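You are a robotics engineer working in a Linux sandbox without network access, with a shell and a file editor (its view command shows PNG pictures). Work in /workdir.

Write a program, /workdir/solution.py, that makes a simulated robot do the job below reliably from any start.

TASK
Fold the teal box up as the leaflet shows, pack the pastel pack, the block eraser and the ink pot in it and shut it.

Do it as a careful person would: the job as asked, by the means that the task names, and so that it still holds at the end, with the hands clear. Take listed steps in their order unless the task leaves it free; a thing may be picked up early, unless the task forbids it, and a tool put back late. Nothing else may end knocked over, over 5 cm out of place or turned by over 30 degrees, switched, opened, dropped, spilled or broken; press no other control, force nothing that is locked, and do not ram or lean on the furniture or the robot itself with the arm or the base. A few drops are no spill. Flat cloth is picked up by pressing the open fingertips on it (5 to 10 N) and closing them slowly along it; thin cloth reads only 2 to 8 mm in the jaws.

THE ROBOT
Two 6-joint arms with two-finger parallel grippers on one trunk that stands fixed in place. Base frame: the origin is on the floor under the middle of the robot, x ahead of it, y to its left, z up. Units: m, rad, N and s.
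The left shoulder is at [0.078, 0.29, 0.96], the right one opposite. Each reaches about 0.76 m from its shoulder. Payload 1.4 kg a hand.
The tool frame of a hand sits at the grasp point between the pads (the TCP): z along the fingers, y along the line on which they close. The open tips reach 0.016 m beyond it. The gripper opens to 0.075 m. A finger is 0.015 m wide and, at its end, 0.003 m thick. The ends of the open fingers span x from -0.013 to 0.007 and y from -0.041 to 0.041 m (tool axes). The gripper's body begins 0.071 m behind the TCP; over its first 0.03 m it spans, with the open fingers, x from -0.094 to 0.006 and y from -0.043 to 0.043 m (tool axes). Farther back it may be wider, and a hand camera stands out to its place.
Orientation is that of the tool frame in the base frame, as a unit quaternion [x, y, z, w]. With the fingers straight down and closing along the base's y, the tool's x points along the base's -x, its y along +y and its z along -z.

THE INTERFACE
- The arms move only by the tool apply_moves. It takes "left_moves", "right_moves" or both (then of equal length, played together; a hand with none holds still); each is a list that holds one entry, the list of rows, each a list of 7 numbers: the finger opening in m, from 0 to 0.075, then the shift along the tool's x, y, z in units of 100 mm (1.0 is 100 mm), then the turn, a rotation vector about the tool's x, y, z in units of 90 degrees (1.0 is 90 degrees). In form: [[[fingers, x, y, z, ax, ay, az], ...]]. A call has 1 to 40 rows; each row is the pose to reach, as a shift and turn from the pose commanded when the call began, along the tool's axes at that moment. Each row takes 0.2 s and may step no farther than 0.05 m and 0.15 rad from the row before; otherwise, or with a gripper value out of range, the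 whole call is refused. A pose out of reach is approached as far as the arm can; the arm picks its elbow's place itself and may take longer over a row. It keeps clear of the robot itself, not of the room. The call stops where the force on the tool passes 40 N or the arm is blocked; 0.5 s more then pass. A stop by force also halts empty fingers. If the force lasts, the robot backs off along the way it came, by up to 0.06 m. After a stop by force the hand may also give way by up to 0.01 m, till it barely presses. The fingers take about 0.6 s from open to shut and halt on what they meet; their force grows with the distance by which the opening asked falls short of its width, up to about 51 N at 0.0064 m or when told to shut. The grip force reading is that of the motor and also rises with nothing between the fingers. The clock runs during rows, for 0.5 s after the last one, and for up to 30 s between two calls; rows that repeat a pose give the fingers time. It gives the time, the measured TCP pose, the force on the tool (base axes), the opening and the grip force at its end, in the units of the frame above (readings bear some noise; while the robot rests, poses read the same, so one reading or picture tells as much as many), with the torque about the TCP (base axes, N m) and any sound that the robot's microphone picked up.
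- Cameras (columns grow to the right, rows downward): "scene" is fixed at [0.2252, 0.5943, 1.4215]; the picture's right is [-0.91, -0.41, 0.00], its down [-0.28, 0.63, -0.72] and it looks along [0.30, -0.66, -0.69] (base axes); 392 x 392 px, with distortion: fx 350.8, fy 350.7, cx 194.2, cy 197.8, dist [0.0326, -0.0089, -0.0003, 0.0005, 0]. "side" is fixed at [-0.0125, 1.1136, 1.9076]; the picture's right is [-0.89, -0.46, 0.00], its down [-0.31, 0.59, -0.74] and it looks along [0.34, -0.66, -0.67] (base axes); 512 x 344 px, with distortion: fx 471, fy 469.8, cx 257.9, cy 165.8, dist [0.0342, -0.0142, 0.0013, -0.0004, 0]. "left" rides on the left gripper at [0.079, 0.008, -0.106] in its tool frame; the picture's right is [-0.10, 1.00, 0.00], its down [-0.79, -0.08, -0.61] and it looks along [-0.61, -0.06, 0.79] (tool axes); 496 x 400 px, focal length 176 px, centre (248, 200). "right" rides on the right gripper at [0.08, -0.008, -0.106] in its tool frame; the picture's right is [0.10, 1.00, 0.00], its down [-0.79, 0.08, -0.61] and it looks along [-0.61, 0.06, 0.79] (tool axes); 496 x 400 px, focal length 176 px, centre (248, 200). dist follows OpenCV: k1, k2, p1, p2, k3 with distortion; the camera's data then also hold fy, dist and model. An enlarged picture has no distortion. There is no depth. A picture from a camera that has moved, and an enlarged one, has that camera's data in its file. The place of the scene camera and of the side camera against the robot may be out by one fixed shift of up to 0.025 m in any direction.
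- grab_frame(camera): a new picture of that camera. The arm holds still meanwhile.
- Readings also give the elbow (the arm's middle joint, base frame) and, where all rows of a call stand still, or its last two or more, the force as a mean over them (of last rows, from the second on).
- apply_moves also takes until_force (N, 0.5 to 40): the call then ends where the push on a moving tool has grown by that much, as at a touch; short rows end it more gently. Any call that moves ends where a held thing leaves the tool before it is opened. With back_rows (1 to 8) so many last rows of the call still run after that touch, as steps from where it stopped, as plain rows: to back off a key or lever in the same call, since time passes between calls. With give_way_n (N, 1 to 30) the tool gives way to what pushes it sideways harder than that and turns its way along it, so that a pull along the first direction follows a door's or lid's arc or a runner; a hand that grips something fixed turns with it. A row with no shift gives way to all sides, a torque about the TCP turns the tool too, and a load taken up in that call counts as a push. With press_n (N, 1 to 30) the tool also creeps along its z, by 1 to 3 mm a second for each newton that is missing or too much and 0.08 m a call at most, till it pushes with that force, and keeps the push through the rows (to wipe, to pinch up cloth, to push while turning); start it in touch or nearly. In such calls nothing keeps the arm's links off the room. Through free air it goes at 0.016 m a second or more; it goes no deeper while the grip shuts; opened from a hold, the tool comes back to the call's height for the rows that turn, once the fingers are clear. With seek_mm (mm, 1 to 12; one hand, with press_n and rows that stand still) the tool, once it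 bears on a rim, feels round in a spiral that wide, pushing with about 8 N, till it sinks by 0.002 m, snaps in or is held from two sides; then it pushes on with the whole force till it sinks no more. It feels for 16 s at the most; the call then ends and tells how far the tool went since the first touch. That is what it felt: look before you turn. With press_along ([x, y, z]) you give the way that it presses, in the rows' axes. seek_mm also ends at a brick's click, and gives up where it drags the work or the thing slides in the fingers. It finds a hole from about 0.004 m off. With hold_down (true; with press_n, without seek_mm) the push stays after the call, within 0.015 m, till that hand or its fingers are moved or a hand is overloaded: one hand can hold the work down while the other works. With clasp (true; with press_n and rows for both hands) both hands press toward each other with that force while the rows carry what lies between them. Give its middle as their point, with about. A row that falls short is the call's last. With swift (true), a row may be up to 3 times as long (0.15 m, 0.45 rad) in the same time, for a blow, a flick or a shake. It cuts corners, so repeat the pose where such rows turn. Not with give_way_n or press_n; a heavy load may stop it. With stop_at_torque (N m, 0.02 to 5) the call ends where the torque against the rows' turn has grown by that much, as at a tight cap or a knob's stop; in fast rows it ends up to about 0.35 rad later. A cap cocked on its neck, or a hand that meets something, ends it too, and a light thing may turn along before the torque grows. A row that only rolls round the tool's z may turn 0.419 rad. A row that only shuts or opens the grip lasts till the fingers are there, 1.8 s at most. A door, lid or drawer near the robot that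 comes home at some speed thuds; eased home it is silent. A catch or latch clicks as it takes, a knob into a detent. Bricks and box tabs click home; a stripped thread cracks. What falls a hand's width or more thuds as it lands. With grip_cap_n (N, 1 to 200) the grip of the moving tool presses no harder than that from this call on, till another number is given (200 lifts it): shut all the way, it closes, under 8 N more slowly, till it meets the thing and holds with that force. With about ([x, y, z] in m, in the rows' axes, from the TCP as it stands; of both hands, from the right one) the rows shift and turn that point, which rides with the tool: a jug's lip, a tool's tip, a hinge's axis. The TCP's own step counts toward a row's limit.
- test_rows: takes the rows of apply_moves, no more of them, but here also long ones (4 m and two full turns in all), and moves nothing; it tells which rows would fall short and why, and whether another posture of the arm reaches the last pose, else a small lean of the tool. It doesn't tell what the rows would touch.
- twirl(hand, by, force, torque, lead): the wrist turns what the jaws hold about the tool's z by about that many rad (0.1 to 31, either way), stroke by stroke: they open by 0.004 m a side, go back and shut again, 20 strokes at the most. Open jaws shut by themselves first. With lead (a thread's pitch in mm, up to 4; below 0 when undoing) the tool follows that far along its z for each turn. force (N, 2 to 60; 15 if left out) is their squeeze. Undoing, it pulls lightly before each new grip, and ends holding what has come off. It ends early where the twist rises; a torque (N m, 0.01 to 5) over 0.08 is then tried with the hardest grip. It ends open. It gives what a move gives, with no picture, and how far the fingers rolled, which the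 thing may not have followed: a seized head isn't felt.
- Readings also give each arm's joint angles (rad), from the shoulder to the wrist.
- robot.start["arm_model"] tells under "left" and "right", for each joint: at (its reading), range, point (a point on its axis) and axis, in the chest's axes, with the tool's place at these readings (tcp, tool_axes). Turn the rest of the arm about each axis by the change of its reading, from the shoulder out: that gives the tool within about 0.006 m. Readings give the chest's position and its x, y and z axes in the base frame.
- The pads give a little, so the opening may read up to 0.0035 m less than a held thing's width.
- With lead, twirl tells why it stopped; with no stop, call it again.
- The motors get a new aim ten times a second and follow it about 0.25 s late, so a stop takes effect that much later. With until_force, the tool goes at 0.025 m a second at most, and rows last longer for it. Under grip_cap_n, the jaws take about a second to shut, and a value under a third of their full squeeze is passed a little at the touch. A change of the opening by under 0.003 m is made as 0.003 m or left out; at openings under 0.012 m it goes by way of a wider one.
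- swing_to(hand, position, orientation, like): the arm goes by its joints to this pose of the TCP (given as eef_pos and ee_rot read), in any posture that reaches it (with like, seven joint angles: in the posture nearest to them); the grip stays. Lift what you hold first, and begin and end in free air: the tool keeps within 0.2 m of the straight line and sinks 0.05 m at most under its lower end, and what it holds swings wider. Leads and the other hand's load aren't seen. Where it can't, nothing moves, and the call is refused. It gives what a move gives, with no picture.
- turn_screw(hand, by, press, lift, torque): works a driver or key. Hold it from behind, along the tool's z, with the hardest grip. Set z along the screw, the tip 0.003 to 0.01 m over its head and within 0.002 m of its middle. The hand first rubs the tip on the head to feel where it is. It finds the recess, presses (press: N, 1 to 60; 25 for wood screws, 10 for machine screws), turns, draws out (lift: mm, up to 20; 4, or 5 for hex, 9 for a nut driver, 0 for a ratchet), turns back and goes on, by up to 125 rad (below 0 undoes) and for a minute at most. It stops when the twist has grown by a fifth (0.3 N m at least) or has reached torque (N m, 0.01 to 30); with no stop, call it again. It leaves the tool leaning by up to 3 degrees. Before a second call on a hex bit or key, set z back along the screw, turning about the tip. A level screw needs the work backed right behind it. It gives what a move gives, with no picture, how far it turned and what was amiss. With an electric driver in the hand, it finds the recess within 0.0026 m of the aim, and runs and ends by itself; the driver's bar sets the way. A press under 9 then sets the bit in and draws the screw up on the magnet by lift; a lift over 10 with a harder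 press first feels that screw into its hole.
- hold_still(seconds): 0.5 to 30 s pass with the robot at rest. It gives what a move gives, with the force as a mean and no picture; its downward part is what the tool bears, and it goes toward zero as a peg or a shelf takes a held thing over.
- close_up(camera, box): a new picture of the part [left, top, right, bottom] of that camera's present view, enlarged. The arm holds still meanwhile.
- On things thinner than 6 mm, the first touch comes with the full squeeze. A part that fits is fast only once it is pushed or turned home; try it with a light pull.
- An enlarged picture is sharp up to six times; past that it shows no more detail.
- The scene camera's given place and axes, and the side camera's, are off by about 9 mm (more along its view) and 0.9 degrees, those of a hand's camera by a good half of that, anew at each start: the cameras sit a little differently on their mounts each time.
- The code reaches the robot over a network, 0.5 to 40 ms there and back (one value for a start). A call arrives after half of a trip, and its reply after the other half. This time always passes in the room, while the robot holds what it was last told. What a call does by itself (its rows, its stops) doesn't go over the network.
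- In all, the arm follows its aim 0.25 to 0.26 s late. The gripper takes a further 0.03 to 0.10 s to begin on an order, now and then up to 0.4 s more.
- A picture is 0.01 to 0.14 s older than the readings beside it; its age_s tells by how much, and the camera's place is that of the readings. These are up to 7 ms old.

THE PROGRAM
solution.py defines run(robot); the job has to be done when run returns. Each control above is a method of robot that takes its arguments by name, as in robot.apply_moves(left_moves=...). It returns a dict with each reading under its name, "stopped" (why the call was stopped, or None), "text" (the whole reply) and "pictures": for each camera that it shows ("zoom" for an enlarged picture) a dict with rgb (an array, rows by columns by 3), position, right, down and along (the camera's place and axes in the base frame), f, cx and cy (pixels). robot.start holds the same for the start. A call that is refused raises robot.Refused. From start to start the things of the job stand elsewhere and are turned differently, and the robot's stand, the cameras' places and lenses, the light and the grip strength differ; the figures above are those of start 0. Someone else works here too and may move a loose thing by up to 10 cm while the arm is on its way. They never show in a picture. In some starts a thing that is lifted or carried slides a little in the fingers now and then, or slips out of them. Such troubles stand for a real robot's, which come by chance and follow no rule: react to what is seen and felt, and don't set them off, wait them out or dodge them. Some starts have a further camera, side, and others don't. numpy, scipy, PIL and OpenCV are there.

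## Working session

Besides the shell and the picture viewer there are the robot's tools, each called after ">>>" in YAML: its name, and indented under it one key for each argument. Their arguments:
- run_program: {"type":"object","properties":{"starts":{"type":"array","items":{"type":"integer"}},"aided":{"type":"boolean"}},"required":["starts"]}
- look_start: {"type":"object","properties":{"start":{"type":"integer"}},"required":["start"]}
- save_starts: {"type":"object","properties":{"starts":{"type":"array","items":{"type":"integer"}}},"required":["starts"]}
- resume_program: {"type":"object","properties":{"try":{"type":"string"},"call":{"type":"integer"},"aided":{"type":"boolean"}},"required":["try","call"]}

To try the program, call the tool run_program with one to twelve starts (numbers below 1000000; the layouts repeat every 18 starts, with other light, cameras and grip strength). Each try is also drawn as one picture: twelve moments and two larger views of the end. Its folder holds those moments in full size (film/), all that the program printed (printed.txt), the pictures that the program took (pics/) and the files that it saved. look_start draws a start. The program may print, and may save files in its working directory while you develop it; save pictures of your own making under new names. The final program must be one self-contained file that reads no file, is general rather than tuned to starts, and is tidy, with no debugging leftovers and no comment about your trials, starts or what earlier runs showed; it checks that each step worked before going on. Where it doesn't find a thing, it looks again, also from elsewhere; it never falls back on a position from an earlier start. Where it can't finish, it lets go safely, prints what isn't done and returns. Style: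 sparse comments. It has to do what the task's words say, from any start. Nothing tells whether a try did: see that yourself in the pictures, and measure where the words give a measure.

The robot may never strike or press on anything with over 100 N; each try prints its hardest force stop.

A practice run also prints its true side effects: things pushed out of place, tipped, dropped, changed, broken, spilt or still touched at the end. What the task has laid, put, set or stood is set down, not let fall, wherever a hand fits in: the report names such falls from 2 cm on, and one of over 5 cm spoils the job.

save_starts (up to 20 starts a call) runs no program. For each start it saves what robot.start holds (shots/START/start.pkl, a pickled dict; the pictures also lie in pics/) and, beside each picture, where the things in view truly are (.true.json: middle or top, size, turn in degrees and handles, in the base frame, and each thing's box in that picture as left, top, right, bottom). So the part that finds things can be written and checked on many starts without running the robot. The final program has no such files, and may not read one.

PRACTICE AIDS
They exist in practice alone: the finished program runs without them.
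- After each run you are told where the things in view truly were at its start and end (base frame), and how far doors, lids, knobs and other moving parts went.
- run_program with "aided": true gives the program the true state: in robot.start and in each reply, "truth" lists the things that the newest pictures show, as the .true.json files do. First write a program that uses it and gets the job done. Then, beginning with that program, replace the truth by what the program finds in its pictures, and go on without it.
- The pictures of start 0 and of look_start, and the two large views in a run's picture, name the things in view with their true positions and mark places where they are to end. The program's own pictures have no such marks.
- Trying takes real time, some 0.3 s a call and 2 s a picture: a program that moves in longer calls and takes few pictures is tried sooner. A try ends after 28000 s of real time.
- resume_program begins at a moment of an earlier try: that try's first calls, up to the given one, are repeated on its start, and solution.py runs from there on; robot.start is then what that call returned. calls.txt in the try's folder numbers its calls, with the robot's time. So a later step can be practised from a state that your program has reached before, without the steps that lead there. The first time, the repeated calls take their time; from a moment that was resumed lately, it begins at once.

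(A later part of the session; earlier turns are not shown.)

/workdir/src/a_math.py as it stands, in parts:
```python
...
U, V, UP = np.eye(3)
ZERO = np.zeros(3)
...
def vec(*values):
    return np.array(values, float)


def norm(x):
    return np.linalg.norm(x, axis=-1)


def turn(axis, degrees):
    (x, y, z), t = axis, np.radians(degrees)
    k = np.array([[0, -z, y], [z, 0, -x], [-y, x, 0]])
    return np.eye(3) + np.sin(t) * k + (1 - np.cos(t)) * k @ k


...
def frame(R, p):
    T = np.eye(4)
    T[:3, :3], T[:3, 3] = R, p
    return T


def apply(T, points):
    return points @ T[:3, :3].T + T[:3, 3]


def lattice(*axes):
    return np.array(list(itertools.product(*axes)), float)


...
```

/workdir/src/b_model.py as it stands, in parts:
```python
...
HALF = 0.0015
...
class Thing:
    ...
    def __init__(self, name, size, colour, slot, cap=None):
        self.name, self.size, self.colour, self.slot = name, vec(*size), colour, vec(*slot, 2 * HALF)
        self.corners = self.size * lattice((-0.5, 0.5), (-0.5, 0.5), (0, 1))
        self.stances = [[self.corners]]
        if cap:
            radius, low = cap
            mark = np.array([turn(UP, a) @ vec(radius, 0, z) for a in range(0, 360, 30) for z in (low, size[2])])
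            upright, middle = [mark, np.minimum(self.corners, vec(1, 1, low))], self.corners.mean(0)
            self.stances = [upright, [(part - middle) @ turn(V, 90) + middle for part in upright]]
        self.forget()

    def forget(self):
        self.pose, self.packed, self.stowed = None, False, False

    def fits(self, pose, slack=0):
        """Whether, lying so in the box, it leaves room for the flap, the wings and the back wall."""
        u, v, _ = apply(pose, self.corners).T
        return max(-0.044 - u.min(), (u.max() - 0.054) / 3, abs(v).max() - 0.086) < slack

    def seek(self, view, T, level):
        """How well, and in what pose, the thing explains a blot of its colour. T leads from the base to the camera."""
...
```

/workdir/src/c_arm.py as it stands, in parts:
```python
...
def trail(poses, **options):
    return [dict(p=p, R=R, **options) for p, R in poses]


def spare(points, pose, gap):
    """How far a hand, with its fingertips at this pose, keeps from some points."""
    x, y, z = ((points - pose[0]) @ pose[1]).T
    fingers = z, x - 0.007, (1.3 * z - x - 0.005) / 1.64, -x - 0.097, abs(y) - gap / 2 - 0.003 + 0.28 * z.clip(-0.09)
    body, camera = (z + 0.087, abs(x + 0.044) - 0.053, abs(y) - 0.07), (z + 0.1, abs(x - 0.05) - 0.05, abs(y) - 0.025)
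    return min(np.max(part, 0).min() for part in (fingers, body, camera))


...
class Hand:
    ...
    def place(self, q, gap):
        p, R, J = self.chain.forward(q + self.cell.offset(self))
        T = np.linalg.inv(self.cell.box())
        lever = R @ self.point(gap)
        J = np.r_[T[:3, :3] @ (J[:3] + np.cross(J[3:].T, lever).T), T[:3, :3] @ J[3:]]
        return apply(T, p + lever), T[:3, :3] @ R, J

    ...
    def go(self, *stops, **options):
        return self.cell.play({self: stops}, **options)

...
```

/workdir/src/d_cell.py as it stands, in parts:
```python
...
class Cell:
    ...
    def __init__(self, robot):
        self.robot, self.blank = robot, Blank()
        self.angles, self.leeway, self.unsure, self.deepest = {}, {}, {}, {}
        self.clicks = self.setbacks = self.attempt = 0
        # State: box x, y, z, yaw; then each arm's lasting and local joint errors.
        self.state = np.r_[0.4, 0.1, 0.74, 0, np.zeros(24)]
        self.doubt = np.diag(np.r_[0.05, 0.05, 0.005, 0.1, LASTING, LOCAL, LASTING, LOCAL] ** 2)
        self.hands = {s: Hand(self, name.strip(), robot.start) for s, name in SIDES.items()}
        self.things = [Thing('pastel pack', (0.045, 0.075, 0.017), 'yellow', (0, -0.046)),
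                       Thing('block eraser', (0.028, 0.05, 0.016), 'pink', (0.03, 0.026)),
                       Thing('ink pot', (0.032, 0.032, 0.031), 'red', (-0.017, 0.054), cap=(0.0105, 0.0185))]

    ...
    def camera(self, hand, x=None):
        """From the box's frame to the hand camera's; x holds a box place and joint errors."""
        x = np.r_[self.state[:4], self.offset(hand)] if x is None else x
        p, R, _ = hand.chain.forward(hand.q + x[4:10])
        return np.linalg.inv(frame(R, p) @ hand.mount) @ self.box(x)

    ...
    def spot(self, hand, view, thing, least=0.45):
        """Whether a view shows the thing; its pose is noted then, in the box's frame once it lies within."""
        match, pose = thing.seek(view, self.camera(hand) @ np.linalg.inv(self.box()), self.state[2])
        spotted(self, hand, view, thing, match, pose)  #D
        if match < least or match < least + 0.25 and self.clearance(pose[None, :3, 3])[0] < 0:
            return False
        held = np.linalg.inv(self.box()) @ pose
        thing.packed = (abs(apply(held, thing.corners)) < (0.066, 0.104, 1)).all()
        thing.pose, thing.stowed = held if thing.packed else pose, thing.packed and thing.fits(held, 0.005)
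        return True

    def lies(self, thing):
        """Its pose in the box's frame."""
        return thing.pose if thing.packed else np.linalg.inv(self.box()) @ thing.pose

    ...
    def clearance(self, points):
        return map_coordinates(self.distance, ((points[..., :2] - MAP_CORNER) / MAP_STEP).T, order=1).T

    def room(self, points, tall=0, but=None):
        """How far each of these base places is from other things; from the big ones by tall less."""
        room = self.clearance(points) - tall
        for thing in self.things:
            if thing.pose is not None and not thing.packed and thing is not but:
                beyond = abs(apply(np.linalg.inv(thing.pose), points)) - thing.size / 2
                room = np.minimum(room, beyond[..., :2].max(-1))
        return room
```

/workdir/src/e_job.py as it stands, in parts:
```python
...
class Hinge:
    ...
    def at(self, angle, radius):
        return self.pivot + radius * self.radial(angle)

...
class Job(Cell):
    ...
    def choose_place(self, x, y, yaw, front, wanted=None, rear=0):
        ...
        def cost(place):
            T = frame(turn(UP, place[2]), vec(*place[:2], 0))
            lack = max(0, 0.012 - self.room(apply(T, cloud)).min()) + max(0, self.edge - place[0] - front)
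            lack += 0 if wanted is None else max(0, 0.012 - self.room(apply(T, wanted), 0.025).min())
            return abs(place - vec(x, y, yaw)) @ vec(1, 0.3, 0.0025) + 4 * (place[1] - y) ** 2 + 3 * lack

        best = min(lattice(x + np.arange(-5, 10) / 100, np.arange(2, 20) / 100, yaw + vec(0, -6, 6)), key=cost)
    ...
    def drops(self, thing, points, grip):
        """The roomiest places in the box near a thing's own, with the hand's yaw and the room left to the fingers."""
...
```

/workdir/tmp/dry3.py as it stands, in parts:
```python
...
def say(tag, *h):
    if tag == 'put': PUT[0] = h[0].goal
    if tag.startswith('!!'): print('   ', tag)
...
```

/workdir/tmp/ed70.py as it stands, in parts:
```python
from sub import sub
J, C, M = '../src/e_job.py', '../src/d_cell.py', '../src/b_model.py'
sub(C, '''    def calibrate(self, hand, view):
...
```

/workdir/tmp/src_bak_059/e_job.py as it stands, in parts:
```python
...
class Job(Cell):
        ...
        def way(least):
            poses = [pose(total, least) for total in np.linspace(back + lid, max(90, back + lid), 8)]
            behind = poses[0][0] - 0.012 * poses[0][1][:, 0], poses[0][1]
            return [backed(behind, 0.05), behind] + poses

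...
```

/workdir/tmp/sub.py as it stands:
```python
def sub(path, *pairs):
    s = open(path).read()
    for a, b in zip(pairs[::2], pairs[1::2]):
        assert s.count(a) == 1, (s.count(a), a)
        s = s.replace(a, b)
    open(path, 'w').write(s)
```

```bash
cd /workdir && sed -n 620,910p src/e_job.py; cat src/f_run.py src/h_dev.py; cat dev/m1.py dev/b.sh dev/lg.sh dev/x9.py
```

```text
            self.spot(hand, view, other, 0.42 if other is thing else 0.72)
        return thing.pose is not None

    def find(self, thing):
        for s, x, y in (-1, 0.33, -0.12), (-1, 0.42, -0.18), (-1, 0.3, 0.07), (1, 0.3, 0.15), (1, 0.42, 0.22):
            hand = self.hands[s]
            self.hands[-s].park()
            hand.go(*hand.leave(), dict(q=hand.overhead(x, y), gap=0.075))
            if self.glance(hand, thing):
                return
        raise Trouble(f'the {thing.name} was not found')

    def hindrances(self, thing):
        tops = lattice(np.linspace(-0.5, 0.5, 5), np.linspace(-0.5, 0.5, 5), [1])
        points = np.vstack([self.blank.cloud(self.angles), self.blank.surface(self.angles)] + [
            apply(self.lies(other), other.size * tops) for other in self.things if other is not thing and other.pose is not None])
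        return points[points[:, 2] > 0.008]

    def drops(self, thing, points, grip):
        """The roomiest places in the box near a thing's own, with the hand's yaw and the room left to the fingers."""
        (pitch, start, width), drops = grip, []
        places = lattice(np.linspace(-0.025, 0.039, 9), np.linspace(-0.064, 0.064, 17), [0.005])
        places = places[KDTree(points[:, :2]).query(places[:, :2])[0] > thing.size[0] / 2 + 0.005]
        for place, end in itertools.product(sorted(places, key=lambda p: norm(p - thing.slot))[:45], range(-30, 140, 15)):
            T = frame(turn(UP, end - start) @ self.lies(thing)[:3, :3], place)
            gap = (abs(apply(np.linalg.inv(T), points)) - thing.size / 2)[:, :2].max(1).min()
            if gap > 0.005 and thing.fits(T):
                room = spare(points, (place, turn(UP, end) @ self.facing(pitch)), width + 0.01)
                merit = min(gap, 0.012) + min(room, 0.006) - 0.3 * norm(place - thing.slot) - 2e-5 * abs(end - 75)
                drops.append((merit, place, end, room))
        return [drop[1:] for drop in sorted(drops, key=lambda drop: -drop[0])[:60]]

    def carries(self, hand, thing):
        """Ways to lift a thing into the box: the hand's poses and the width gripped."""
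        T, points = self.lies(thing), self.hindrances(thing)
        here = T[:3, 3] + 0.002 * UP
        grips = [(pitch, wrap(bearing(*T[:2, 0]) + 90 * k - 45) + 45, thing.size[1 - k % 2])
                 for pitch in outward(4, -28, 40) for k in range(4) if thing.size[1 - k % 2] < 0.06]
        grips.sort(key=lambda g: abs(g[0]) + 0.1 * abs(g[1] - 45) + 600 * g[2])
        for need, (pitch, start, width) in itertools.product((0.005, 0), grips):
            pick = here, turn(UP, start) @ self.facing(pitch)
            if spare(points, pick, width + 0.018) < need or not hand.reaches([raised(pick, 0.06), pick], margin=0.14):
                continue
            for there, end, room in self.drops(thing, points, (pitch, start, width)):
                corner = vec(there[0], here[1], here[2])
                stations = (here, start), ((here + corner) / 2, (start + end) / 2), (corner, end), (there, end)
                over = [(p + 0.055 * UP, turn(UP, a) @ self.facing(pitch)) for p, a in stations]
                poses = [pick, *over, (there, over[-1][1])]
                if room > need and hand.solve(*over[-1], margin=0.14) is not None and min(
                        spare(points, pose, width + 0.01) for pose in over) > need and hand.reaches(poses, margin=0.14):
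                    log('  drop', mm([room]))  #D
                    yield poses, width

    def fetches(self, hand, thing):
        """Ways to slide a thing to a handier place: gripped if it is tall, else under the shut fingertips."""
        here, points, back = self.lies(thing)[:3, 3], self.hindrances(thing), np.linalg.inv(self.box())
        shoulder, tall = apply(back, hand.chain.point[0]), int(thing.size[2] > 0.025)
        places = apply(back, lattice(np.arange(max(self.edge + 0.06, 0.3), 0.55, 0.015), np.arange(-0.3, 0.05, 0.015),
                                     [self.state[2]]))
        paths = np.linspace(here, places, 8)
        room = np.minimum(self.room(apply(self.box(), paths), but=thing), KDTree(points[:, :2]).query(paths[..., :2])[0])
        free = room.min(0) >= min(norm(thing.size[:2]) / 2, room[0, 0] - 0.003)
        merit = room[-1].clip(max=0.06) - 0.3 * abs(norm((places - shoulder)[:, :2]) - 0.4) - 0.1 * norm(places - here)
        heading, own = bearing(*(here - shoulder)[:2]), bearing(*self.lies(thing)[:2, 0])
        swings = sorted((0, -15, 15), key=lambda swing: tall * abs(wrap(heading + swing - own, 90)))
        ends = [places[i] for i in np.argsort(-merit) if free[i] and norm(places[i] - here) > 0.025][:40:4]
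        holds = [(0.016, 0.008, thing.size[0]), (0.006, 0.016, thing.size[0])] * tall + [(0, thing.size[2], 0)]
        for (depth, height, width), end, pitch, swing in itertools.product(holds, ends, outward(3, -36, 63), swings):
            for roll in [0] if width else (-90, 90, 0):
                R = turn(UP, heading + swing) @ self.facing(pitch, roll)
                poses = [(p + R[:, 2] * [depth, depth, 0] + height * UP, R) for p in np.linspace(here, end, 3)]
                way = [raised(poses[0], 0.025), *poses, raised(poses[-1], 0.025)]
                if min(spare(points, pose, 2 * width) for pose in poses) > 0.004 and hand.reaches(way, margin=0.08):
                    yield poses, width

    def handlings(self, hand, thing):
        return itertools.chain(self.carries(hand, thing), self.fetches(hand, thing))

    def transfer(self, hand, thing, poses, width):
        pick, *way, put = poses
        fetching = len(way) == 1
        gap = 0 if width == 0 else 0.07 if fetching else min(width + 0.022, 0.075)
        hand.go(*trail([raised(pick, thing.size[2] + 0.008 - pick[0][2])], gap=gap, pace=0.012))
        hand.settle(0.002)
        hand.go(*trail([pick], pace=0.008), dict(push=-(4 if width == 0 else 1.5 * (not fetching)) * UP, rows=2))
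        thing.forget()
        if width:
            hand.go(dict(gap=width, grip=0, rows=9), grip_cap_n=8)
        say('took', hand)  #D
        if width == 0 or -0.006 < hand.opening - width < 0.016:
            if fetching:
                hand.go(*trail([*way, put], pace=0.01))
            else:
                hand.go(dict(push=ZERO), *trail(way[:1], pace=0.015), *trail(way[1:], pace=0.025))
                say('over', hand)  #D
                if hand.opening > width - 0.006:
                    self.peek(hand)
                    hand.go(*trail(way[-1:]))
                    hand.settle(0.002)
                    hand.go(*trail([put], pace=0.008), dict(push=-2 * UP, rows=2))
        say('put', hand)  #D
        p, gap = hand.goal[0], gap if fetching else max(width, hand.opening) + 0.012
        hand.go(dict(gap=gap, grip=None, rows=4), grip_cap_n=200)
        hand.go(dict(EASE, p=p + (0.025 if fetching else 0.055) * UP, pace=0.012))
        hand.go(*hand.leave(), dict(gap=0.075))
        self.glance(hand, thing)

    def take(self, hand, thing):
        """Goes above a thing until a look from there bears the plan out, and then moves it."""
        self.hands[-hand.side].park()
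        poses = None
        for _ in range(4):
            before, (poses, width) = poses, first(self.handlings(hand, thing))
            log('plan', thing.name, len(poses), mm([width]), *('%.0f/%.0f' % (bearing(*R[:2, 1]) - 90, np.degrees(np.arccos(-R[2, 2]))) for _, R in (poses[0], poses[-1])), mm(poses[-1][0][:2]))  #D
            p, R = poses[0]
            near = before and norm(p - before[0][0]) < 0.025 and norm(R[:, 2] - before[0][1][:, 2]) < 0.5
            if not near or norm(rotvec(R.T @ before[0][1])) > 0.5:
                hand.go(*hand.route(p + (hand.above(p, R, 0, None)[0] - p) * 0.4, R, 0.075))
            if near:
                return self.transfer(hand, thing, poses, width)
            hand.settle()
            if not self.glance(hand, thing) or thing.stowed:
                return

    def pack(self):
        """Takes the next thing to a good place in the box, or at least nearer."""
        loose = [thing for thing in self.things if not thing.stowed]
        for hand in self.hands.values():
            hand.finger = 0
        for thing in loose:
            if thing.pose is None:
                return self.find(thing)
            if thing.packed and (self.attempt > 5 or not any(self.carries(self.hands[-1], thing))):
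                thing.stowed = True
                return
        beside = [thing.pose[1, 3] for thing in loose if not thing.packed and thing.pose[1, 3] < self.state[1]]
        y = max(beside + [-0.05]) + 0.15 + 0.03 * (self.setbacks % 3)
        self.berth(0.365, y, -0.06, lattice([0, 0.1], [-0.125], [0]))
        self.take(*first((self.hands[s], thing) for s in (-1, 1) for thing in loose if any(self.handlings(self.hands[s], thing))))

    def lid_pose(self, back, lid, least=0):
        """The shut fingers' edge on the lid's corner, so aslant that it keeps the box down; at last their tip on the lid."""
        T = self.blank.frames({'back': back, 'lid': lid})['lid']
        pitch = np.interp(back + lid, (50, 90, 130, 142, 159, 180), (least, 36, 48, 48, 25, 10))
        R = turn(V, -pitch) @ turn(U, -np.interp(lid, (15, 40), (25, 38))) @ self.facing()
        down = R[:, 2] / norm(R[::2, 2])
        down = down if back + lid < 90 + pitch else down[1] * V - T[:3, 0]
        return apply(T, vec(0.2265, 0.013, -HALF)) + 0.028 * down - 0.006 * R[:, 0], R

    def lower_lid(self):
        """The left hand pulls the lid over until the flap hangs above the front wall; the right one stops the box."""
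        hand, helper = self.hands[1], self.hands[-1]
        R, stop = turn(V, -27) @ turn(U, 38) @ self.facing(0, 90), vec(-0.071, -0.028, 0.033)

        def pose(total, least=0):
            return self.lid_pose(min(90, total - lid), max(lid, total - 90), least)

        def ways():
            for least in range(0, 36, 3):
                poses = [pose(total, least) for total in np.linspace(back + lid, max(90, back + lid), 8)]
                behind = poses[0][0] - 0.028 * poses[0][1][:, 0], poses[0][1]
                if hand.reaches([backed(behind, 0.05), behind] + poses):
                    yield [backed(behind, 0.05), behind] + poses

        hand.finger = 0
        self.let_go()
        back, lid = self.angle('back'), self.angle('lid')
        hand.go(*hand.route(*first(ways())[0], 0))
        hand.settle()
        self.peek(hand)
        helper.go(*helper.route(stop + vec(-0.008, 0, 0.03), R, 0))
        self.look(helper)
        helper.go(dict(p=stop - 0.006 * U, R=R, pace=0.01), dict(p=stop))
        helper.settle(0.002)
        back, lid = self.angle('back'), self.angle('lid')
        stops = trail(first(ways()), pace=0.008)
        self.expect('back', 90, 25, 92)
        self.expect('lid', AJAR, 0, 98)
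        hand.go(*stops[:2], dict(stops[2], pace=0.005, push=-U), *stops[3:])
        for p, R in (pose(total) for total in (102, 114, 126) if total > back + lid + 4):
            self.shove(hand, [p], 2, R=R)
            say('lid', hand, helper)  #D
        rest = [pose(total) for total in (138, 148, 153) if total > back + lid]
        hand.go(*trail(rest, pace=0.006, bias=np.zeros(6), push=-1.5 * UP))
        for _ in range(4):
            lack = 500 * (hand.at - self.lid_pose(90, AJAR)[0]) @ turn(V, 90 - AJAR)[:, 2]
            say('69 felt %.0f' % (AJAR - lack), hand, helper)  #D
            if abs(lack) < 3:
                return
            hand.go(dict(p=hand.goal[0] - 0.0016 * np.clip(lack, -8, 8) * UP))
        if abs(lack) > 7:
            raise Trouble('the lid does not come down')

    def cage(self, lid, pitch, gap, lift=0):
        """A stop for the right hand: its far finger on the lid, the near one before the flap."""
        R = turn(V, -pitch) @ turn(U, 33) @ self.facing(0, 90)
        spot = apply(self.blank.frames({'back': 90, 'lid': lid})['lid'], vec(0.205, -0.055, -HALF))
        return dict(p=spot - 0.006 * R[:, 0] + lift * UP, R=R, gap=gap, pace=0.005)

    def tuck_flap(self):
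        """The right hand takes the lid over and squeezes the flap in, against the left one behind the box."""
        hand, prop = self.hands[-1], self.hands[1]
        hand.finger, behind = -1, vec(0.0715, -0.04, 0.028)
        p = hand.goal[0]
        hand.go(dict(p=p - 0.01 * U), dict(p=p + vec(-0.015, -0.01, 0.075), pace=0.012), dict(self.cage(AJAR, 10, 0.06, 0.015), pace=0.01))
        hand.settle(0.002)
        say('over', hand)  #D
        hand.go(dict(self.cage(AJAR, 10, 0.06), push=-1.2 * UP))
        p = prop.goal[0]
        prop.go(dict(EASE, p=p + 0.025 * UP, pace=0.008), dict(p=behind + vec(0.012, 0, 0.06), R=turn(U, -35) @ self.facing()),
                dict(p=behind + 0.012 * U, pace=0.015), dict(p=behind, pace=0.004))
        prop.settle(0.002)
        for force in 4.5, 5.5, 7:
            hand.go(dict(bias=hand.catch_up()))
            say('caged', hand, prop)  #D
            hand.go(dict(self.cage(AJAR, 12, 0.038), rows=4))
            self.play({hand: [dict(self.cage(AJAR, 36, 0.025), push=3 * U - 1.5 * UP, rows=8), dict(push=force * U - 1.5 * UP, rows=4)],
                       prop: [dict(push=-3 * U), dict(push=-force * U)]})
            say('tucked', hand, prop)  #D
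            hand.go(dict(self.cage(75, 36, 0.024), push=hand.push - UP, pace=0.004))
            say('in', hand, prop)  #D
            self.play({hand: [dict(self.cage(78, 12, 0.024), push=-3 * UP, rows=6)], prop: [EASE]})
            say('upright', hand, prop)  #D
            hand.go(dict(self.cage(90, 0, 0.027), push=-2 * UP, rows=3))
            say('press', hand, prop)  #D
            if hand.at[2] < 0.063:
                hand.go(dict(push=-4 * UP))
                break
            hand.go(dict(EASE, gap=0.06, rows=3), dict(self.cage(AJAR - 2, 10, 0.06), push=-UP))
        prop.go(dict(p=behind + 0.012 * U), dict(p=behind + vec(0.02, 0, 0.07)))
        prop.park()
        self.call('hold_still', seconds=4)
        say('held', hand)  #D
        p = hand.goal[0]
        hand.go(dict(EASE, rows=3), dict(p=p + 0.02 * UP, pace=0.004), dict(p=p + vec(-0.02, 0, 0.12), pace=0.012))

    def shut(self):
        self.berth(0.36, 0.1, -0.06)
        self.lower_lid()
        self.tuck_flap()
        self.hands[-1].park()
        self.expect('back', 87, 25, 92)
        self.expect('lid', 92, 0, 98)
        self.expect('flap', 87, 25, 92)
        self.unsettle(0.015, 6)
        hand = self.hands[1]
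        hand.go(dict(q=hand.overhead(0.3, self.state[1] + 0.1), gap=0.075))
        self.look(hand)

    def fold_side(self, s):
        if self.angle(SIDES[-s] + 'side') > 60:
            self.berth(0.36 if self.ahead > 0 else 0.43, 0.11, -0.03, self.finger_room(s, 'side'))
        self.fold_up(s, 'side')

    def fold_wing(self, s):
        self.berth(0.312, 0.09, 0.005, self.finger_room(s, 'wing'))
        self.fold_up(s, 'wing')

    def steps(self):
        """What is to be done, how to tell that it is, and a step toward it."""
        def past(name, least):
            return lambda: self.angle(name) > least

        def packed(count):
            return lambda: sum(thing.stowed for thing in self.things) >= count

        def berthed(step, *place):
            return lambda: (self.berth(*place), step())

        def cramped(s):
            return max(0, 0.005 - self.room(apply(self.box(), self.finger_room(s, 'side')), 0.025).min()), -s * self.ahead

        for s in sorted(SIDES, key=cramped):
            yield f'fold up the {SIDES[s]}side', past(SIDES[s] + 'side', 66), partial(self.fold_side, s)
        yield 'turn the lid away', lambda: self.ahead > 0, self.turn_round
        for s, (e, ear) in itertools.product((-1, 1), ((1, 'back ear'), (-1, 'front ear'))):
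            yield (f'fold in the {SIDES[s]}{ear}', past(SIDES[s] + ear, 76),
                   berthed(partial(self.fold_ear, s, e), 0.365, 0.11, -0.03))
        yield 'roll in the front wall', lambda: min(map(self.angle, ROLL)) > 83, self.fold_front
        for s in SIDES:
            yield f'fold in the {SIDES[s]}wing', past(SIDES[s] + 'wing', 87.5), partial(self.fold_wing, s)
        yield 'raise the back wall', past('back', 28), berthed(self.raise_back, 0.32, 0.1, -0.055)
        yield 'fold in the flap', past('flap', 48), berthed(self.fold_flap, 0.318, 0.1, 0)
        for count in 1, 2, 3:
            yield 'pack the things', packed(count), self.pack
        yield 'shut the lid', lambda: self.angle('back') + self.angle('lid') > 168, self.shut


def run(robot):
    job, steps = Job(robot), []
    try:
        job.begin()
        steps = list(job.steps())
        while steps:
            job.achieve(*steps[0])
            mark(job, '%02d' % (16 - len(steps)))  #D
            steps.pop(0)
        print('The box is folded, packed and shut.')
    except Trouble as trouble:
        print(f'Stopped: {trouble}. Not done: {", ".join(dict.fromkeys(step[0] for step in steps)) or "all of the job"}.')
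    finally:
        for _ in range(3):
            with suppress(Trouble):
                job.let_go()
import pickle, time
whole = run
np.set_printoptions(precision=3, suppress=True, linewidth=200)
class D: n = 0; ang = {}; said = {}; things = {}; box = None; t = 0; keep = True; red = 0.55; verbose = False; trial = lambda part: {'side': (10, 11), 'wing': (15, 12), 'flap': (0, 18)}[part]
def log(*a):
    with open('log.txt', 'a') as f: print(*a, file=f)
NAMES = {'front wall': 'front', 'wall top': 'top', 'inner wall': 'inner', 'back wall': 'back', 'lid flap': 'flap', 'left lid wing': 'left wing', 'right lid wing': 'right wing'}
def short(k): return ''.join(w[0] for w in k.split()).upper() if ' ' in k else k
def ints(x): return ','.join('%d' % round(v) for v in x)
def mm(x): return ints(np.array(x) * 1e3)
KNOWN = ('t:', 'left_', 'right_', 'chest', 'left joints', 'right joints', 'truth', 'stops so')
def note(cell, control, r):
    D.n += control != 'start'; D.t = r.get('t', D.t)
    for t in r.get('truth', []):
        n = t['name']; D.things[n] = t
        if n == 'teal box': D.box = t
        elif 'now' in t: D.ang[NAMES.get(n[9:], n[9:])] = t['now']
    if control in ('apply_moves', 'hold_still', 'swing_to'):
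        for l in r['text'].split('\n'):
            if l.strip() and not l.startswith(KNOWN): log('   >>', D.n, l[:220])
def changes():
    out = []
    if D.box:
        b = (*D.box['centre'][:2], wrap(D.box['yaw'] + 90), D.box['tilt'])
        o = D.said.get('box')
        if o is None or (abs(np.subtract(b, o)) > [0.0015, 0.0015, 0.5, 0.5]).any(): out.append('box %.3f %.3f %.0f t%.0f' % b); D.said['box'] = b
    for k, a in D.ang.items():
        if abs(a - D.said.get(k, 0)) > 1: out.append('%s %.0f' % (short(k), a)); D.said[k] = a
    return ' '.join(out)
def say(tag, *hands):
    log(D.n, tag, ' '.join('%s@%s e%s f%s g%.0f' % (h.name[0], mm(h.at), mm(h.at - h.goal[0]), ints(h.feel()), h.opening * 1e3) for h in hands), '|', changes())
def seen(cell, hand, view):
    if D.keep: pickle.dump(dict(state=snapshot(cell), hand=hand.side, rgb=view.rgb, f=view.focal, c=view.centre, truth=dict(D.ang)), open('look_%03d.pkl' % D.n, 'wb'))
def overlay(cell, hand, view, fit, k=2):
    im = cv2.resize(view.rgb[..., ::-1].copy(), None, fx=k, fy=k, interpolation=cv2.INTER_CUBIC)
    _, _, P, W = cell.blank.outline(cell.camera(hand, fit['x']), fit['angles'], view.focal); u, n, off, usable, found = view.edges(P, W, 3)
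    for p, a, b, o in zip(u, usable, found, off):
        if abs(p).max() < 2000: cv2.circle(im, tuple(np.round(((p + 0.5) * k - 0.5) * 16).astype(int).tolist()), 20, (0, 255, 255) if b and abs(o) < 1.5 else (0, 0, 255) if a else (255, 0, 255), -1, cv2.LINE_AA, 4)
    return im
def report(cell, hand, view, fit, *more):
    cv2.imwrite('fit_%03d.jpg' % D.n, overlay(cell, hand, view, fit))
    bad = ['%s %.0f(%.0f)' % (short(k), a, D.ang.get(k, np.nan)) for k, a in fit['angles'].items() if not abs(a - D.ang.get(k, -99)) < 2.5]
    log(D.n, 'look', hand.name[0], fit['hits'], '%.2f' % fit['share'], *bad, *more, '|', changes())
def truly(thing):
    t = D.things.get(thing.name)
    if not t or not D.box: return None
    a = D.box['yaw'] + 90
    return np.r_[(turn(UP, -a) @ (np.array(t['centre']) - D.box['centre']))[:2], t['yaw'] - a, t['centre'][2] - 0.74, t.get('tilt', 0)]
def spotted(cell, hand, view, thing, match, pose):
    out = ''
    if pose is not None:
        T = np.linalg.inv(cell.box()) @ pose; t = truly(thing)
        out = mm(T[:2, 3]) + ',%.0f' % bearing(*T[:2, 0])
        if t is not None: out += ' err %s,%.0f' % (mm(T[:2, 3] - t[:2]), wrap(bearing(*T[:2, 0]) - t[2], 90 if thing.name == 'ink pot' else 180)) + (' TILT %.0f' % t[4] if t[4] > 3 else '')
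    if D.keep: pickle.dump(dict(state=snapshot(cell), hand=hand.side, rgb=view.rgb, f=view.focal, c=view.centre, truth=truly(thing), name=thing.name), open('spot_%03d.pkl' % D.n, 'wb'))
    log(D.n, 'spot', hand.name[0], thing.name.split()[1], '%.2f' % match, out)
def snapshot(cell):
    return dict(cell={k: v for k, v in vars(cell).items() if k not in ('robot', 'hands', 'blank', 'things')}, things=[(t.pose, t.packed, t.stowed) for t in cell.things], hands={s: {k: v for k, v in vars(h).items() if k != 'cell'} | {'chain': vars(h.chain)} for s, h in cell.hands.items()}, D=dict(n=D.n, ang=D.ang))
def mark(cell, tag):
    pickle.dump(snapshot(cell), open('state_%s.pkl' % tag, 'wb')); log('MARK', tag, D.n, 't%.0f' % D.t, {short(k): round(v) for k, v in D.ang.items() if abs(v) > 1})
def restore(cls, robot, d):
    cell = cls(type('R', (), dict(start=pickle.load(open('/workdir/shots/0/start.pkl', 'rb'))))); vars(cell).update(d['cell']); cell.robot, cell.hands = robot, {}
    for t, p in zip(cell.things, d.get('things', [])): t.pose, t.packed, t.stowed = (*p, p[1])[:3]
    for s, v in d['hands'].items():
        h = cell.hands[s] = Hand.__new__(Hand); vars(h).update(v); h.cell = cell; h.chain = Chain.__new__(Chain); vars(h.chain).update(v['chain'])
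    for h in cell.hands.values(): h.looked_from = np.resize(np.r_[h.looked_from, ZERO], 9)
    D.n = d['D']['n']; D.ang = dict(d['D']['ang'])
    return cell
def load(cls, robot, *paths):
    ds = [pickle.load(open('/workdir/runs/' + p, 'rb')) for p in paths]
    ds = [d.get('state', d) for d in ds]
    d = min(ds, key=lambda d: norm(d['hands'][1]['tool'][:3, 3] - robot.start['left_eef_pos']) + norm(d['hands'][-1]['tool'][:3, 3] - robot.start['right_eef_pos']))
    cell = restore(cls, robot, d); note(cell, 'start', robot.start); return cell
def guarded(main):
    def run(robot):
        try: main(robot)
        except Trouble as e: log('TROUBLE', e, D.n, changes())
        except Exception:
            import traceback; log(traceback.format_exc()[-900:])
    return run
def main(robot):
    try: whole(robot)
    finally:
        r = robot.hold_still(seconds=3); note(None, 'hold_still', r); log('MARK end', D.n, 't%.0f' % D.t, {short(k): round(v) for k, v in D.ang.items() if abs(v) > 1})
#!/bin/bash
# b.sh experiment.py : dev build
cd /workdir && cat src/a_math.py src/b_model.py src/c_arm.py src/d_cell.py src/e_*.py src/f_run.py src/h_dev.py $1 > solution.py && echo "run = guarded(main)" >> solution.py && python3 -c "import solution" && echo built
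#!/bin/bash
# lg.sh run start [from-mark] : terse log
f=/workdir/runs/$1_start$2/log.txt
if [ -n "$3" ]; then sed -n "/^MARK $3/,\$p" $f; else cat $f; fi | grep -v -E '^[0-9]+ look [lr] [0-9]+ (0\.[789][0-9]|1\.00) \| $' | grep -v -E '^(lift|0 spot)' | sed -E "s/ (top|inner) 89\([0-9]+\)//g" | grep -v -E "^[0-9]+ look [lr] [0-9]+ (0\.[789][0-9]|1\.00)( [LR]BE [0-9]+\([0-9]+\))* \| $" | cut -c1-${W:-190}
STATES = ['055_start0/state_12.pkl', '055_start7/state_12.pkl', '055_start15/state_12.pkl', '055_start8/state_01.pkl']
def main(robot):
    j = load(Job, robot, *STATES)
    reversed_ = j.ahead < 0
    for i, (what, done, step) in enumerate(j.steps()):
        if 'pack' in what: continue
        j.achieve(what, done, step, tries=2 if 'shut' not in what else 1)
        mark(j, '%02d' % i)
        if reversed_ and 'turn' in what: return
    j.let_go()
    j.call('hold_still', seconds=20)
    mark(j, 'end')
```

```bash
cd /workdir && grep -h -E '^[0-9]+ put ' runs/06[3-6]_start*/log.txt | awk '{print $3,$4,$6}' | tr '\n' ';' | cut -c1-4500; echo; cat tmp/dry3.py; cat tmp/sub.py; W=150 dev/lg.sh 066 45 06 | head -20
```

```text
r@1,-46,6 e1,2,1 g45;r@8,34,4 e0,2,-1 g27;r@51,-204,13 e-1,-1,-3 g46;r@-34,32,3 e-2,0,-2 g34;r@178,-253,15 e9,-3,-2 g0;r@-2,-46,4 e-2,2,-1 g45;r@13,24,1 e-3,0,-4 g27;r@329,-251,20 e6,1,4 g0;r@339,-248,7 e-2,1,-9 g0;r@2,-45,4 e2,3,-1 g45;r@23,31,5 e-1,-1,0 g27;r@-25,58,5 e-1,2,0 g34;r@-47,-174,17 e-10,-14,0 g0;r@-1,-49,4 e-1,-1,-1 g45;r@19,30,5 e-5,-2,0 g27;r@-25,33,3 e-1,1,-2 g34;r@-50,-178,18 e-19,-16,1 g0;r@1,-47,4 e1,1,-1 g45;r@16,24,5 e0,0,0 g27;r@-17,54,4 e-1,-2,-1 g47;r@1,-43,4 e1,5,-1 g45;r@18,34,4 e2,2,-1 g27;r@-32,41,3 e0,1,-2 g34;r@-2,-49,3 e-2,-1,-2 g45;r@23,15,6 e-1,-1,1 g27;r@-10,63,7 e-2,-1,2 g34;r@-89,-168,16 e-19,-9,-1 g0;r@0,-48,4 e0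,0,-1 g45;r@24,32,5 e0,0,0 g27;r@-33,22,4 e-1,-2,-1 g34;r@0,-47,3 e0,1,-2 g45;r@30,24,2 e-2,0,-3 g27;r@-25,31,4 e-1,-1,-1 g34;r@177,-253,15 e6,-2,-2 g0;r@0,-48,4 e0,0,-1 g45;r@12,23,1 e-4,-1,-4 g26;r@318,-251,1 e1,3,-1 g0;r@-15,64,6 e1,0,1 g34;r@-3,-50,8 e-3,-2,3 g45;r@16,24,3 e0,0,-2 g27;r@-13,64,7 e3,0,2 g34;r@0,-47,4 e0,1,-1 g45;r@62,-268,14 e2,4,-2 g0;r@17,36,10 e1,4,5 g26;r@-24,66,7 e0,2,2 g34;r@0,-45,4 e0,3,-1 g45;r@23,14,5 e-1,-2,0 g27;r@2,-45,6 e2,3,1 g45;r@23,31,5 e-1,-1,0 g27;r@-31,41,6 e1,1,1 g48;r@0,-47,4 e0,1,-1 g45;r@4,35,4 e-4,3,-1 g27;r@-34,49,5 e-2,1,0 g34;r@5,-46,60 e5,2,0 g3;r@0,-46,4 e0,2,-1 g45;r@7,32,4 e-1,0,-1 g27;r@-24,58,9 e0,2,4 g34;r@0,-46,3 e0,2,-2 g45;r@11,-181,14 e-21,-9,-2 g0;r@22,21,0 e-2,-3,-5 g27;r@-26,30,0 e-2,-2,-5 g34;r@6,-172,17 e-14,1,0 g0;r@0,-45,6 e0,3,1 g45;r@15,20,2 e-1,-4,-3 g26;r@-15,57,5 e1,1,0 g34;r@3,-43,61 e3,5,1 g0;r@3,-49,5 e3,-1,0 g45;r@25,26,7 e1,2,2 g27;r@-30,41,7 e2,1,2 g34;r@-82,-166,16 e-16,-10,-1 g0;r@-1,-46,4 e-1,2,-1 g45;r@8,29,5 e0,-3,0 g27;r@-31,16,4 e1,0,-1 g34;r@0,-46,4 e1,2,-1 g45;r@18,27,5 e3,3,0 g26;r@-11,64,6 e-2,0,1 g34;r@185,-255,15 e13,-5,-2 g0;r@-2,-50,4 e-1,-2,-1 g45;r@13,27,6 e-2,3,1 g27;r@82,-245,7 e1,-2,-1 g42;r@-27,23,1 e-2,-1,-4 g34;r@0,-45,9 e1,3,4 g45;r@24,34,4 e1,2,-1 g27;r@-19,58,10 e-2,2,5 g34;r@-3,-48,5 e-2,0,0 g45;r@6,46,4 e-1,-2,-1 g26;r@-8,17,17 e1,1,12 g34;r@-1,-46,4 e0,2,-1 g45;r@-17,64,7 e0,0,2 g34;r@0,-48,5 e1,0,0 g45;r@27,39,62 e4,7,2 g0;r@21,24,5 e-2,0,0 g27;r@44,-231,16 e2,0,0 g34;r@-26,32,4 e-1,0,-1 g34;r@-2,-48,4 e-1,0,-1 g45;r@28,39,64 e5,7,4 g0;r@25,33,6 e2,1,1 g27;r@-27,22,6 e-2,-2,1 g34;r@-2,-47,4 e-1,1,-1 g45;r@31,24,5 e0,0,0 g27;r@-19,34,4 e-2,2,-1 g34;r@12,-179,14 e-12,-4,-3 g0;r@-1,-45,4 e0,3,-1 g45;r@24,32,5 e1,0,0 g27;r@-25,33,7 e0,1,2 g34;r@1,-50,4 e2,-2,-1 g45;r@23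,34,7 e0,2,2 g26;r@-18,61,5 e-1,-3,0 g35;r@-86,-167,17 e-19,-11,0 g0;r@0,-44,5 e1,4,0 g45;r@8,32,5 e1,0,0 g26;r@63,-211,9 e4,3,1 g34;r@40,-184,6 e2,3,-2 g34;r@55,-211,7 e1,5,-1 g34;r@40,-186,7 e1,1,-1 g34;r@53,-209,5 e-1,7,-3 g34;r@16,-202,6 e2,1,-2 g34;r@29,-229,7 e-1,5,-1 g34;

from dry import *
S.spotted = lambda *a: None
class Full(Dry):
    def glance(self, hand, thing):
        if thing.pose is None:
            if getattr(thing, 'seen', False):
                p, R = PUT[0]; T = frame(turn(UP, bearing(*R[:2, 1]) - 90 * (WIDTH[0] == thing.size[1]) * 0), p * [1, 1, 0]); thing.packed = abs(p[1]) < 0.09 and abs(p[0]) < 0.06
                thing.pose = T if thing.packed else self.box() @ T; thing.stowed = thing.packed
            else:
                t = self.th[thing.name]; thing.pose = frame(turn(UP, t['yaw']), vec(*t['centre'][:2], self.state[2]))
        thing.seen = True
        return True
    def call(self, control, **a):
        self.clicks += 1
        return Dry.call(self, control, **a)
    def look(self, hand):
        for k in self.unsure:
            if k == 'front' and self.angles['inner' if 'inner' in self.angles else k] == 89.3: self.angles[k] = 89.3
            if k == 'back' and self.angles[k] == 45: self.angles[k] = 38
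            if 'ear' in k and self.angles[k] < 80: self.angles[k] = max(self.angles[k], self.was.get(k, 0) + 25); self.was[k] = self.angles[k]
        self.unsure = {}
    def survey(self):
        import traceback
        if len(sys.argv) > 3: print(''.join(l for l in traceback.format_exc().splitlines(True) if 'File' not in l))
        raise Stop()
class Stop(Exception): pass
PUT = [None]; WIDTH = [0]
def say(tag, *h):
    if tag == 'put': PUT[0] = h[0].goal
    if tag.startswith('!!'): print('   ', tag)
S.say = say
for s in eval(sys.argv[1]):
    j = get(s); j.__class__ = Full; j.th = truth(s); j.was = {}
    for h in j.hands.values(): j.anchor(h, h.parked())
    print('== %d edge %.3f' % (s, j.edge)); t0 = time.time()
    for what, done, step in j.steps():
        out = []; j.low = j.keep = 1
        S.log = lambda *a: a[0] in ('pry', 'lift') or out.append(' '.join(map(str, a[1:] if a[0] != 'berth' else a)).replace('right ', '').replace('left ', '').replace('front ear', '').replace('back ear', ''))
        try: j.achieve(what, done, step)
        except (Stop, Trouble) as e: print('  FAIL', what, e, out); break
        if out and (len(sys.argv) > 2 or 'pack' in what) or j.low < 0.008 or j.keep < 0.003: print('  ', what[-14:], '%d/%d' % (min(99, j.low * 1e3), min(99, j.keep * 1e3)), '; '.join(dict.fromkeys(out)))
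def sub(path, *pairs):
    s = open(path).read()
    for a, b in zip(pairs[::2], pairs[1::2]):
        assert s.count(a) == 1, (s.count(a), a)
        s = s.replace(a, b)
    open(path, 'w').write(s)
MARK 06 182 t373 {'LFE': 86, 'LS': 76, 'RFE': 86, 'RS': 78, 'LBE': 87, 'RBE': 85}
berth 380,100 0.0 gain 0.021
193 carried l@14,105,28 e-1,-1,0 f0,1,-2 g2 | box 0.397 0.096 1 t1
195 look l 210 0.88 | box 0.398 0.096 1 t0
plan rock (-1, 8) 62.0 0.03
203 rocked r@-32,-99,60 e-5,6,1 f2,0,-1 g2 | box 0.385 0.104 5 t52 front 52 top 1 back -2 RS 82 lid -2
207 look r 78 0.25 LFE 89(86) front 30(26) | box 0.407 0.102 2 t11 front 26 inner 1 back -1 RS 80 lid 2 RW 2
207 !! roll in the front wall: the box is not seen where it should be  | 
211 look l 162 0.39 LS 94(77) RS 57(80) RBE 74(85) RFE 63(86) LBE 66(87) LFE 78(86) front 37(26) | 
214 look r 166 0.39 LS 56(77) RBE 92(85) RFE 74(86) LBE 64(87) LFE 88(86) front 14(26) | 
217 look l 186 0.46 LS 93(77) RS 68(80) RBE 88(85) RFE 82(86) LBE 57(87) | 
218 !! roll in the front wall: the box was not found  | 
220 look l 124 0.31 RS 67(80) RBE 60(85) front 63(26) | 
223 look r 162 0.38 LS 49(77) RBE 66(85) RFE 64(86) LBE 68(87) front 10(26) | 
226 look l 187 0.46 LS 93(77) RS 68(80) RBE 88(85) RFE 82(86) LBE 57(87) front 29(26) | 
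227 !! roll in the front wall: the box was not found  | 
229 look l 126 0.32 RS 67(80) RBE 60(85) RFE 90(86) front 64(26) | 
232 look r 163 0.38 LS 55(77) RBE 94(85) RFE 74(86) LBE 64(87) front 12(26) | 
235 look l 184 0.47 LS 90(77) RS 73(80) RBE 88(85) RFE 80(86) LBE 58(87) front 23(26) | 
236 !! roll in the front wall: the box was not found  | 
```

```bash
cd /workdir && cp -r src tmp/src_bak_066 && cat > tmp/ed71.py <<'EOF'
from sub import sub
sub('../src/b_model.py',
'''        self.name, self.size, self.colour, self.slot = name, vec(*size), colour, vec(*slot, 2 * HALF)
''','''        self.name, self.size, self.colour = name, vec(*size), colour
        self.slot = frame(turn(UP, 90), vec(*slot, 2 * HALF))
''',
'''abs(v).max() - 0.086) < slack
''','''abs(v).max() - 0.082) < slack

    def top(self, pose):
        return apply(pose, self.size * lattice(np.linspace(-0.5, 0.5, 5), np.linspace(-0.5, 0.5, 5), [1]))

    def gap(self, pose, points):
        """How far beside it, lying so, each of these points is."""
        return (abs(apply(np.linalg.inv(pose), points)) - self.size / 2)[..., :2].max(-1)

    def screened(self, eye):
        """Whether the box's walls hide a part of it from there."""
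        corners = apply(self.pose, self.corners)
        return (abs(corners + (eye - corners) * (0.045 - corners[:, 2:]) / (eye[2] - corners[:, 2:])) > (0.06, 0.1, 1)).any()
''')
sub('../src/d_cell.py',
"'yellow', (0, -0.046))", "'yellow', (0.005, -0.049))",
"'pink', (0.03, 0.026))", "'pink', (0.005, 0.003))",
"'red', (-0.017, 0.054), cap", "'red', (0, 0.056), cap",
'''        match, pose = thing.seek(view,''','''        if thing.packed and thing.screened(np.linalg.inv(self.camera(hand))[:3, 3]):
            return True
        match, pose = thing.seek(view,''',
"thing.fits(held, 0.005)", "thing.fits(held, 0.006)",
'''                beyond = abs(apply(np.linalg.inv(thing.pose), points)) - thing.size / 2
                room = np.minimum(room, beyond[..., :2].max(-1))
''','''                room = np.minimum(room, thing.gap(thing.pose, points))
''')
sub('../src/e_job.py',
'''            return abs(place - vec(x, y, yaw)) @ vec(1, 0.3, 0.0025) + 4 * (place[1] - y) ** 2 + 3 * lack
''','''            lack += 0.3 * max(0, 0.04 - self.clearance(apply(T, cloud)).min())
            return abs(place - vec(x, y, yaw)) @ vec(1, 0.3, 0.0025) + 4 * (place[1] - y) ** 2 + 3 * lack
''',
'''        tops = lattice(np.linspace(-0.5, 0.5, 5), np.linspace(-0.5, 0.5, 5), [1])
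''','',
'''            apply(self.lies(other), other.size * tops) for other''','''            other.top(self.lies(other)) for other''',
'''        (pitch, start, width), drops = grip, []
        places = lattice(np.linspace(-0.025, 0.039, 9), np.linspace(-0.064, 0.064, 17), [0.005])
''','''        (pitch, start, width), slot, drops = grip, thing.slot[:3, 3], []
        kept = np.vstack([UP + U] + [other.top(other.slot) for other in self.things if other is not thing and not other.packed])
        places = lattice(np.linspace(-0.027, 0.037, 9), np.linspace(-0.063, 0.063, 19), [0.005])
''',
'''key=lambda p: norm(p - thing.slot))[:45]''','''key=lambda p: norm(p - slot))[:45]''',
'''            gap = (abs(apply(np.linalg.inv(T), points)) - thing.size / 2)[:, :2].max(1).min()
''','''            gap = thing.gap(T, points).min()
''',
'''                merit = min(gap, 0.012) + min(room, 0.006) - 0.3 * norm(place - thing.slot) - 2e-5 * abs(end - 75)
                drops.append((merit, place, end, room))
''','''                merit = min(gap, 0.012) + min(room, 0.006) + 0.6 * min(thing.gap(T, kept).min(), 0.01)
                drops.append((merit - 0.3 * norm(place - slot) - 2e-5 * abs(end - 75), place, end, room))
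''',
"itertools.product((0.005, 0), grips)", "itertools.product((0.005, 0, -0.003), grips)",
"if spare(points, pick, width + 0.018) < need or", "if spare(points, pick, width + 0.018) < max(need, 0) or",
'''                    hand.go(*trail([put], pace=0.008), dict(push=-2 * UP, rows=2))
''','''                    hand.go(*trail([put], pace=0.008), dict(push=-2 * UP, rows=2))
                    if hand.at[2] > put[0][2] + 0.0085:
                        say('!! landed', hand)  #D
                        # It has come down on something: back with it, and look into the box anew.
                        hand.go(dict(push=ZERO), *trail(way[::-1], pace=0.02), *trail([pick], pace=0.008))
                        for other in self.things:
                            other.forget()
''',
"if hand.at[2] < 0.063:", "if hand.at[2] < 0.067:")
EOF
cd tmp && python3 ed71.py && cd .. && dev/b.sh dev/m1.py && cd tmp && time python3 dry3.py "range(9)" 2>&1 | cut -c1-230
```

```text
built
== 0 edge 0.245
   ack the things 99/38 berth 365,100 0.0 gain 0.056; 5; 6; pastel pack 6 45 54/0 0/0 -3,-49
   ack the things 99/57 8; block eraser 6 28 -233/4 0/4 -3,7
   ack the things 99/89 ink pot 3 32 7/33 7/33 54,-204; 5; ink pot 6 32 7/12 75/12 -11,49
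== 1 edge 0.285
   ack the things 99/53 berth 365,100 0.0 gain 0.128; pastel pack 3 0 -90/0 -90/0 145,-280; 6; pastel pack 6 45 90/0 0/0 -3,-49
   ack the things 99/83 8; block eraser 6 28 21/4 0/4 -3,7
   ack the things 99/99 ink pot 3 32 -1/36 -1/36 79,-265; 5; ink pot 6 32 89/12 75/12 -11,49
== 2 edge 0.235
   ack the things 99/24 berth 365,100 0.0 gain 0.056; 6; pastel pack 6 45 31/0 0/0 -3,-49
   ack the things 99/99 11; block eraser 6 50 35/20 75/20 5,7
   ack the things 99/99 10; ink pot 6 32 14/16 90/16 -3,56
== 3 edge 0.235
   ack the things 99/37 berth 365,100 0.0 gain 0.057; 6; 7; pastel pack 6 45 43/32 0/32 5,-49
   ack the things 99/92 6; block eraser 6 28 3/4 -30/4 -11,14
   ack the things 99/99 6; ink pot 6 32 68/16 60/16 13,49
== 4 edge 0.320
   ack the things 99/55 berth 385,120 0.0 gain 0.221; 5; 6; pastel pack 6 45 -22/0 0/0 -3,-49
   ack the things 99/99 13; ink pot 6 32 26/32 90/32 -3,56
   ack the things 99/60 block eraser 3 0 -232/39 -232/39 25,-225; 5; block eraser 6 28 -232/12 90/12 -3,7
== 5 edge 0.300
   ack the things 99/42 berth 365,140 0.0 gain 0.192; 14; 6; pastel pack 6 45 39/0 0/0 -3,-49
   ack the things 99/61 5; block eraser 6 28 54/16 15/16 5,7
   ack the things 82/89 ink pot 3 32 26/45 26/45 59,-258; 6; ink pot 6 32 26/24 60/24 -3,56
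== 6 edge 0.190
   ack the things 99/52 berth 365,100 0.0 gain 0.045; 5; 6; pastel pack 6 45 87/0 0/0 -3,-49
   ack the things 99/78 8; block eraser 6 28 -1/4 0/4 -3,7
   ack the things 99/99 5; ink pot 6 32 43/12 75/12 -11,49
== 7 edge 0.195
   ack the things 99/6 berth 365,100 0.0 gain 0.056; 12; pastel pack 6 45 15/4 90/4 -3,-42
   ack the things 99/76 7; block eraser 6 28 55/8 0/8 -11,28
   ack the things 99/95 5; ink pot 6 32 56/20 0/20 37,21
== 8 edge 0.195
   ack the things 99/12 berth 365,100 0.0 gain 0.056; pastel pack 3 0 -48/0 -48/0 -20,-160; 6; pastel pack 6 45 -48/0 0/0 -3,-49
   ack the things 99/74 8; block eraser 6 28 14/4 0/4 -3,7
   ack the things 99/99 5; ink pot 6 32 65/12 75/12 -11,49
real	3m41.659s
user	3m40.929s
sys	0m0.134s
```

```bash
cd /workdir/tmp && time python3 dry3.py "range(9,18)" 2>&1 | cut -c1-230
```

```text
== 9 edge 0.220
   ack the things 99/50 berth 365,100 0.0 gain 0.045; 5; 6; pastel pack 6 45 -245/0 0/0 -3,-49
   ack the things 99/89 8; block eraser 6 28 52/4 0/4 -3,7
   ack the things 99/99 11; ink pot 6 32 42/12 90/12 -11,49
== 10 edge 0.290
   ack the things 99/42 berth 365,100 0.0 gain 0.143; 5; 6; pastel pack 6 45 -3/0 0/0 -3,-49
   ack the things 99/84 8; block eraser 6 28 -227/4 0/4 -3,7
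   ack the things 99/99 7; ink pot 6 32 36/20 75/20 -3,56
== 11 edge 0.205
   ack the things 99/35 berth 365,100 0.0 gain 0.056; 6; pastel pack 6 45 20/0 0/0 -3,-49
   ack the things 99/2 block eraser 3 0 31/3 31/3 25,-175; 8; block eraser 6 28 31/4 0/4 -3,7
   ack the things 99/99 11; ink pot 6 32 27/12 90/12 -11,49
== 12 edge 0.160
   the front wall 16/2 (-1, 8) 62.0 0.09; -12
   ack the things 99/6 berth 365,100 0.0 gain 0.066; 12; pastel pack 6 45 -13/4 90/4 -3,-42
   ack the things 99/68 7; block eraser 6 28 -262/8 0/8 -11,28
   ack the things 99/63 5; ink pot 6 32 6/20 0/20 37,21
== 13 edge 0.200
   ack the things 99/33 berth 365,120 0.0 gain 0.094; 9; 10; pastel pack 6 45 68/8 0/8 5,-49
   ack the things 99/44 6; block eraser 6 28 67/28 15/28 5,7
   ack the things 87/86 5; ink pot 6 32 10/16 60/16 -11,49
== 14 edge 0.235
   ack the things 99/50 berth 365,160 0.0 gain 0.056; 14; 10; pastel pack 6 45 -257/12 0/12 5,-49
   ack the things 93/99 11; block eraser 6 28 76/16 60/16 -3,7
   ack the things 77/99 9; ink pot 6 32 28/28 90/28 -11,63
== 15 edge 0.190
   ack the things 99/38 berth 365,100 0.0 gain 0.056; 6; pastel pack 6 45 14/0 0/0 -3,-49
   ack the things 99/89 8; block eraser 6 28 31/4 0/4 -3,7
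   ack the things 99/99 7; ink pot 6 32 70/20 75/20 -3,56
== 16 edge 0.185
   ack the things 99/13 berth 365,100 0.0 gain 0.061; pastel pack 3 0 -59/0 -59/0 -65,-160; 6; pastel pack 6 45 -59/0 0/0 -3,-49
   ack the things 99/78 8; block eraser 6 28 -31/4 0/4 -3,7
   ack the things 99/99 7; ink pot 6 32 8/20 75/20 -3,56
== 17 edge 0.180
   ack the things 99/15 berth 365,100 0.0 gain 0.056; 6; pastel pack 6 45 9/0 0/0 -3,-49
   ack the things 99/74 8; block eraser 6 28 1/8 0/8 5,7
   ack the things 99/99 10; ink pot 6 32 53/16 90/16 -3,56
real	3m34.783s
user	3m33.947s
sys	0m0.164s
```

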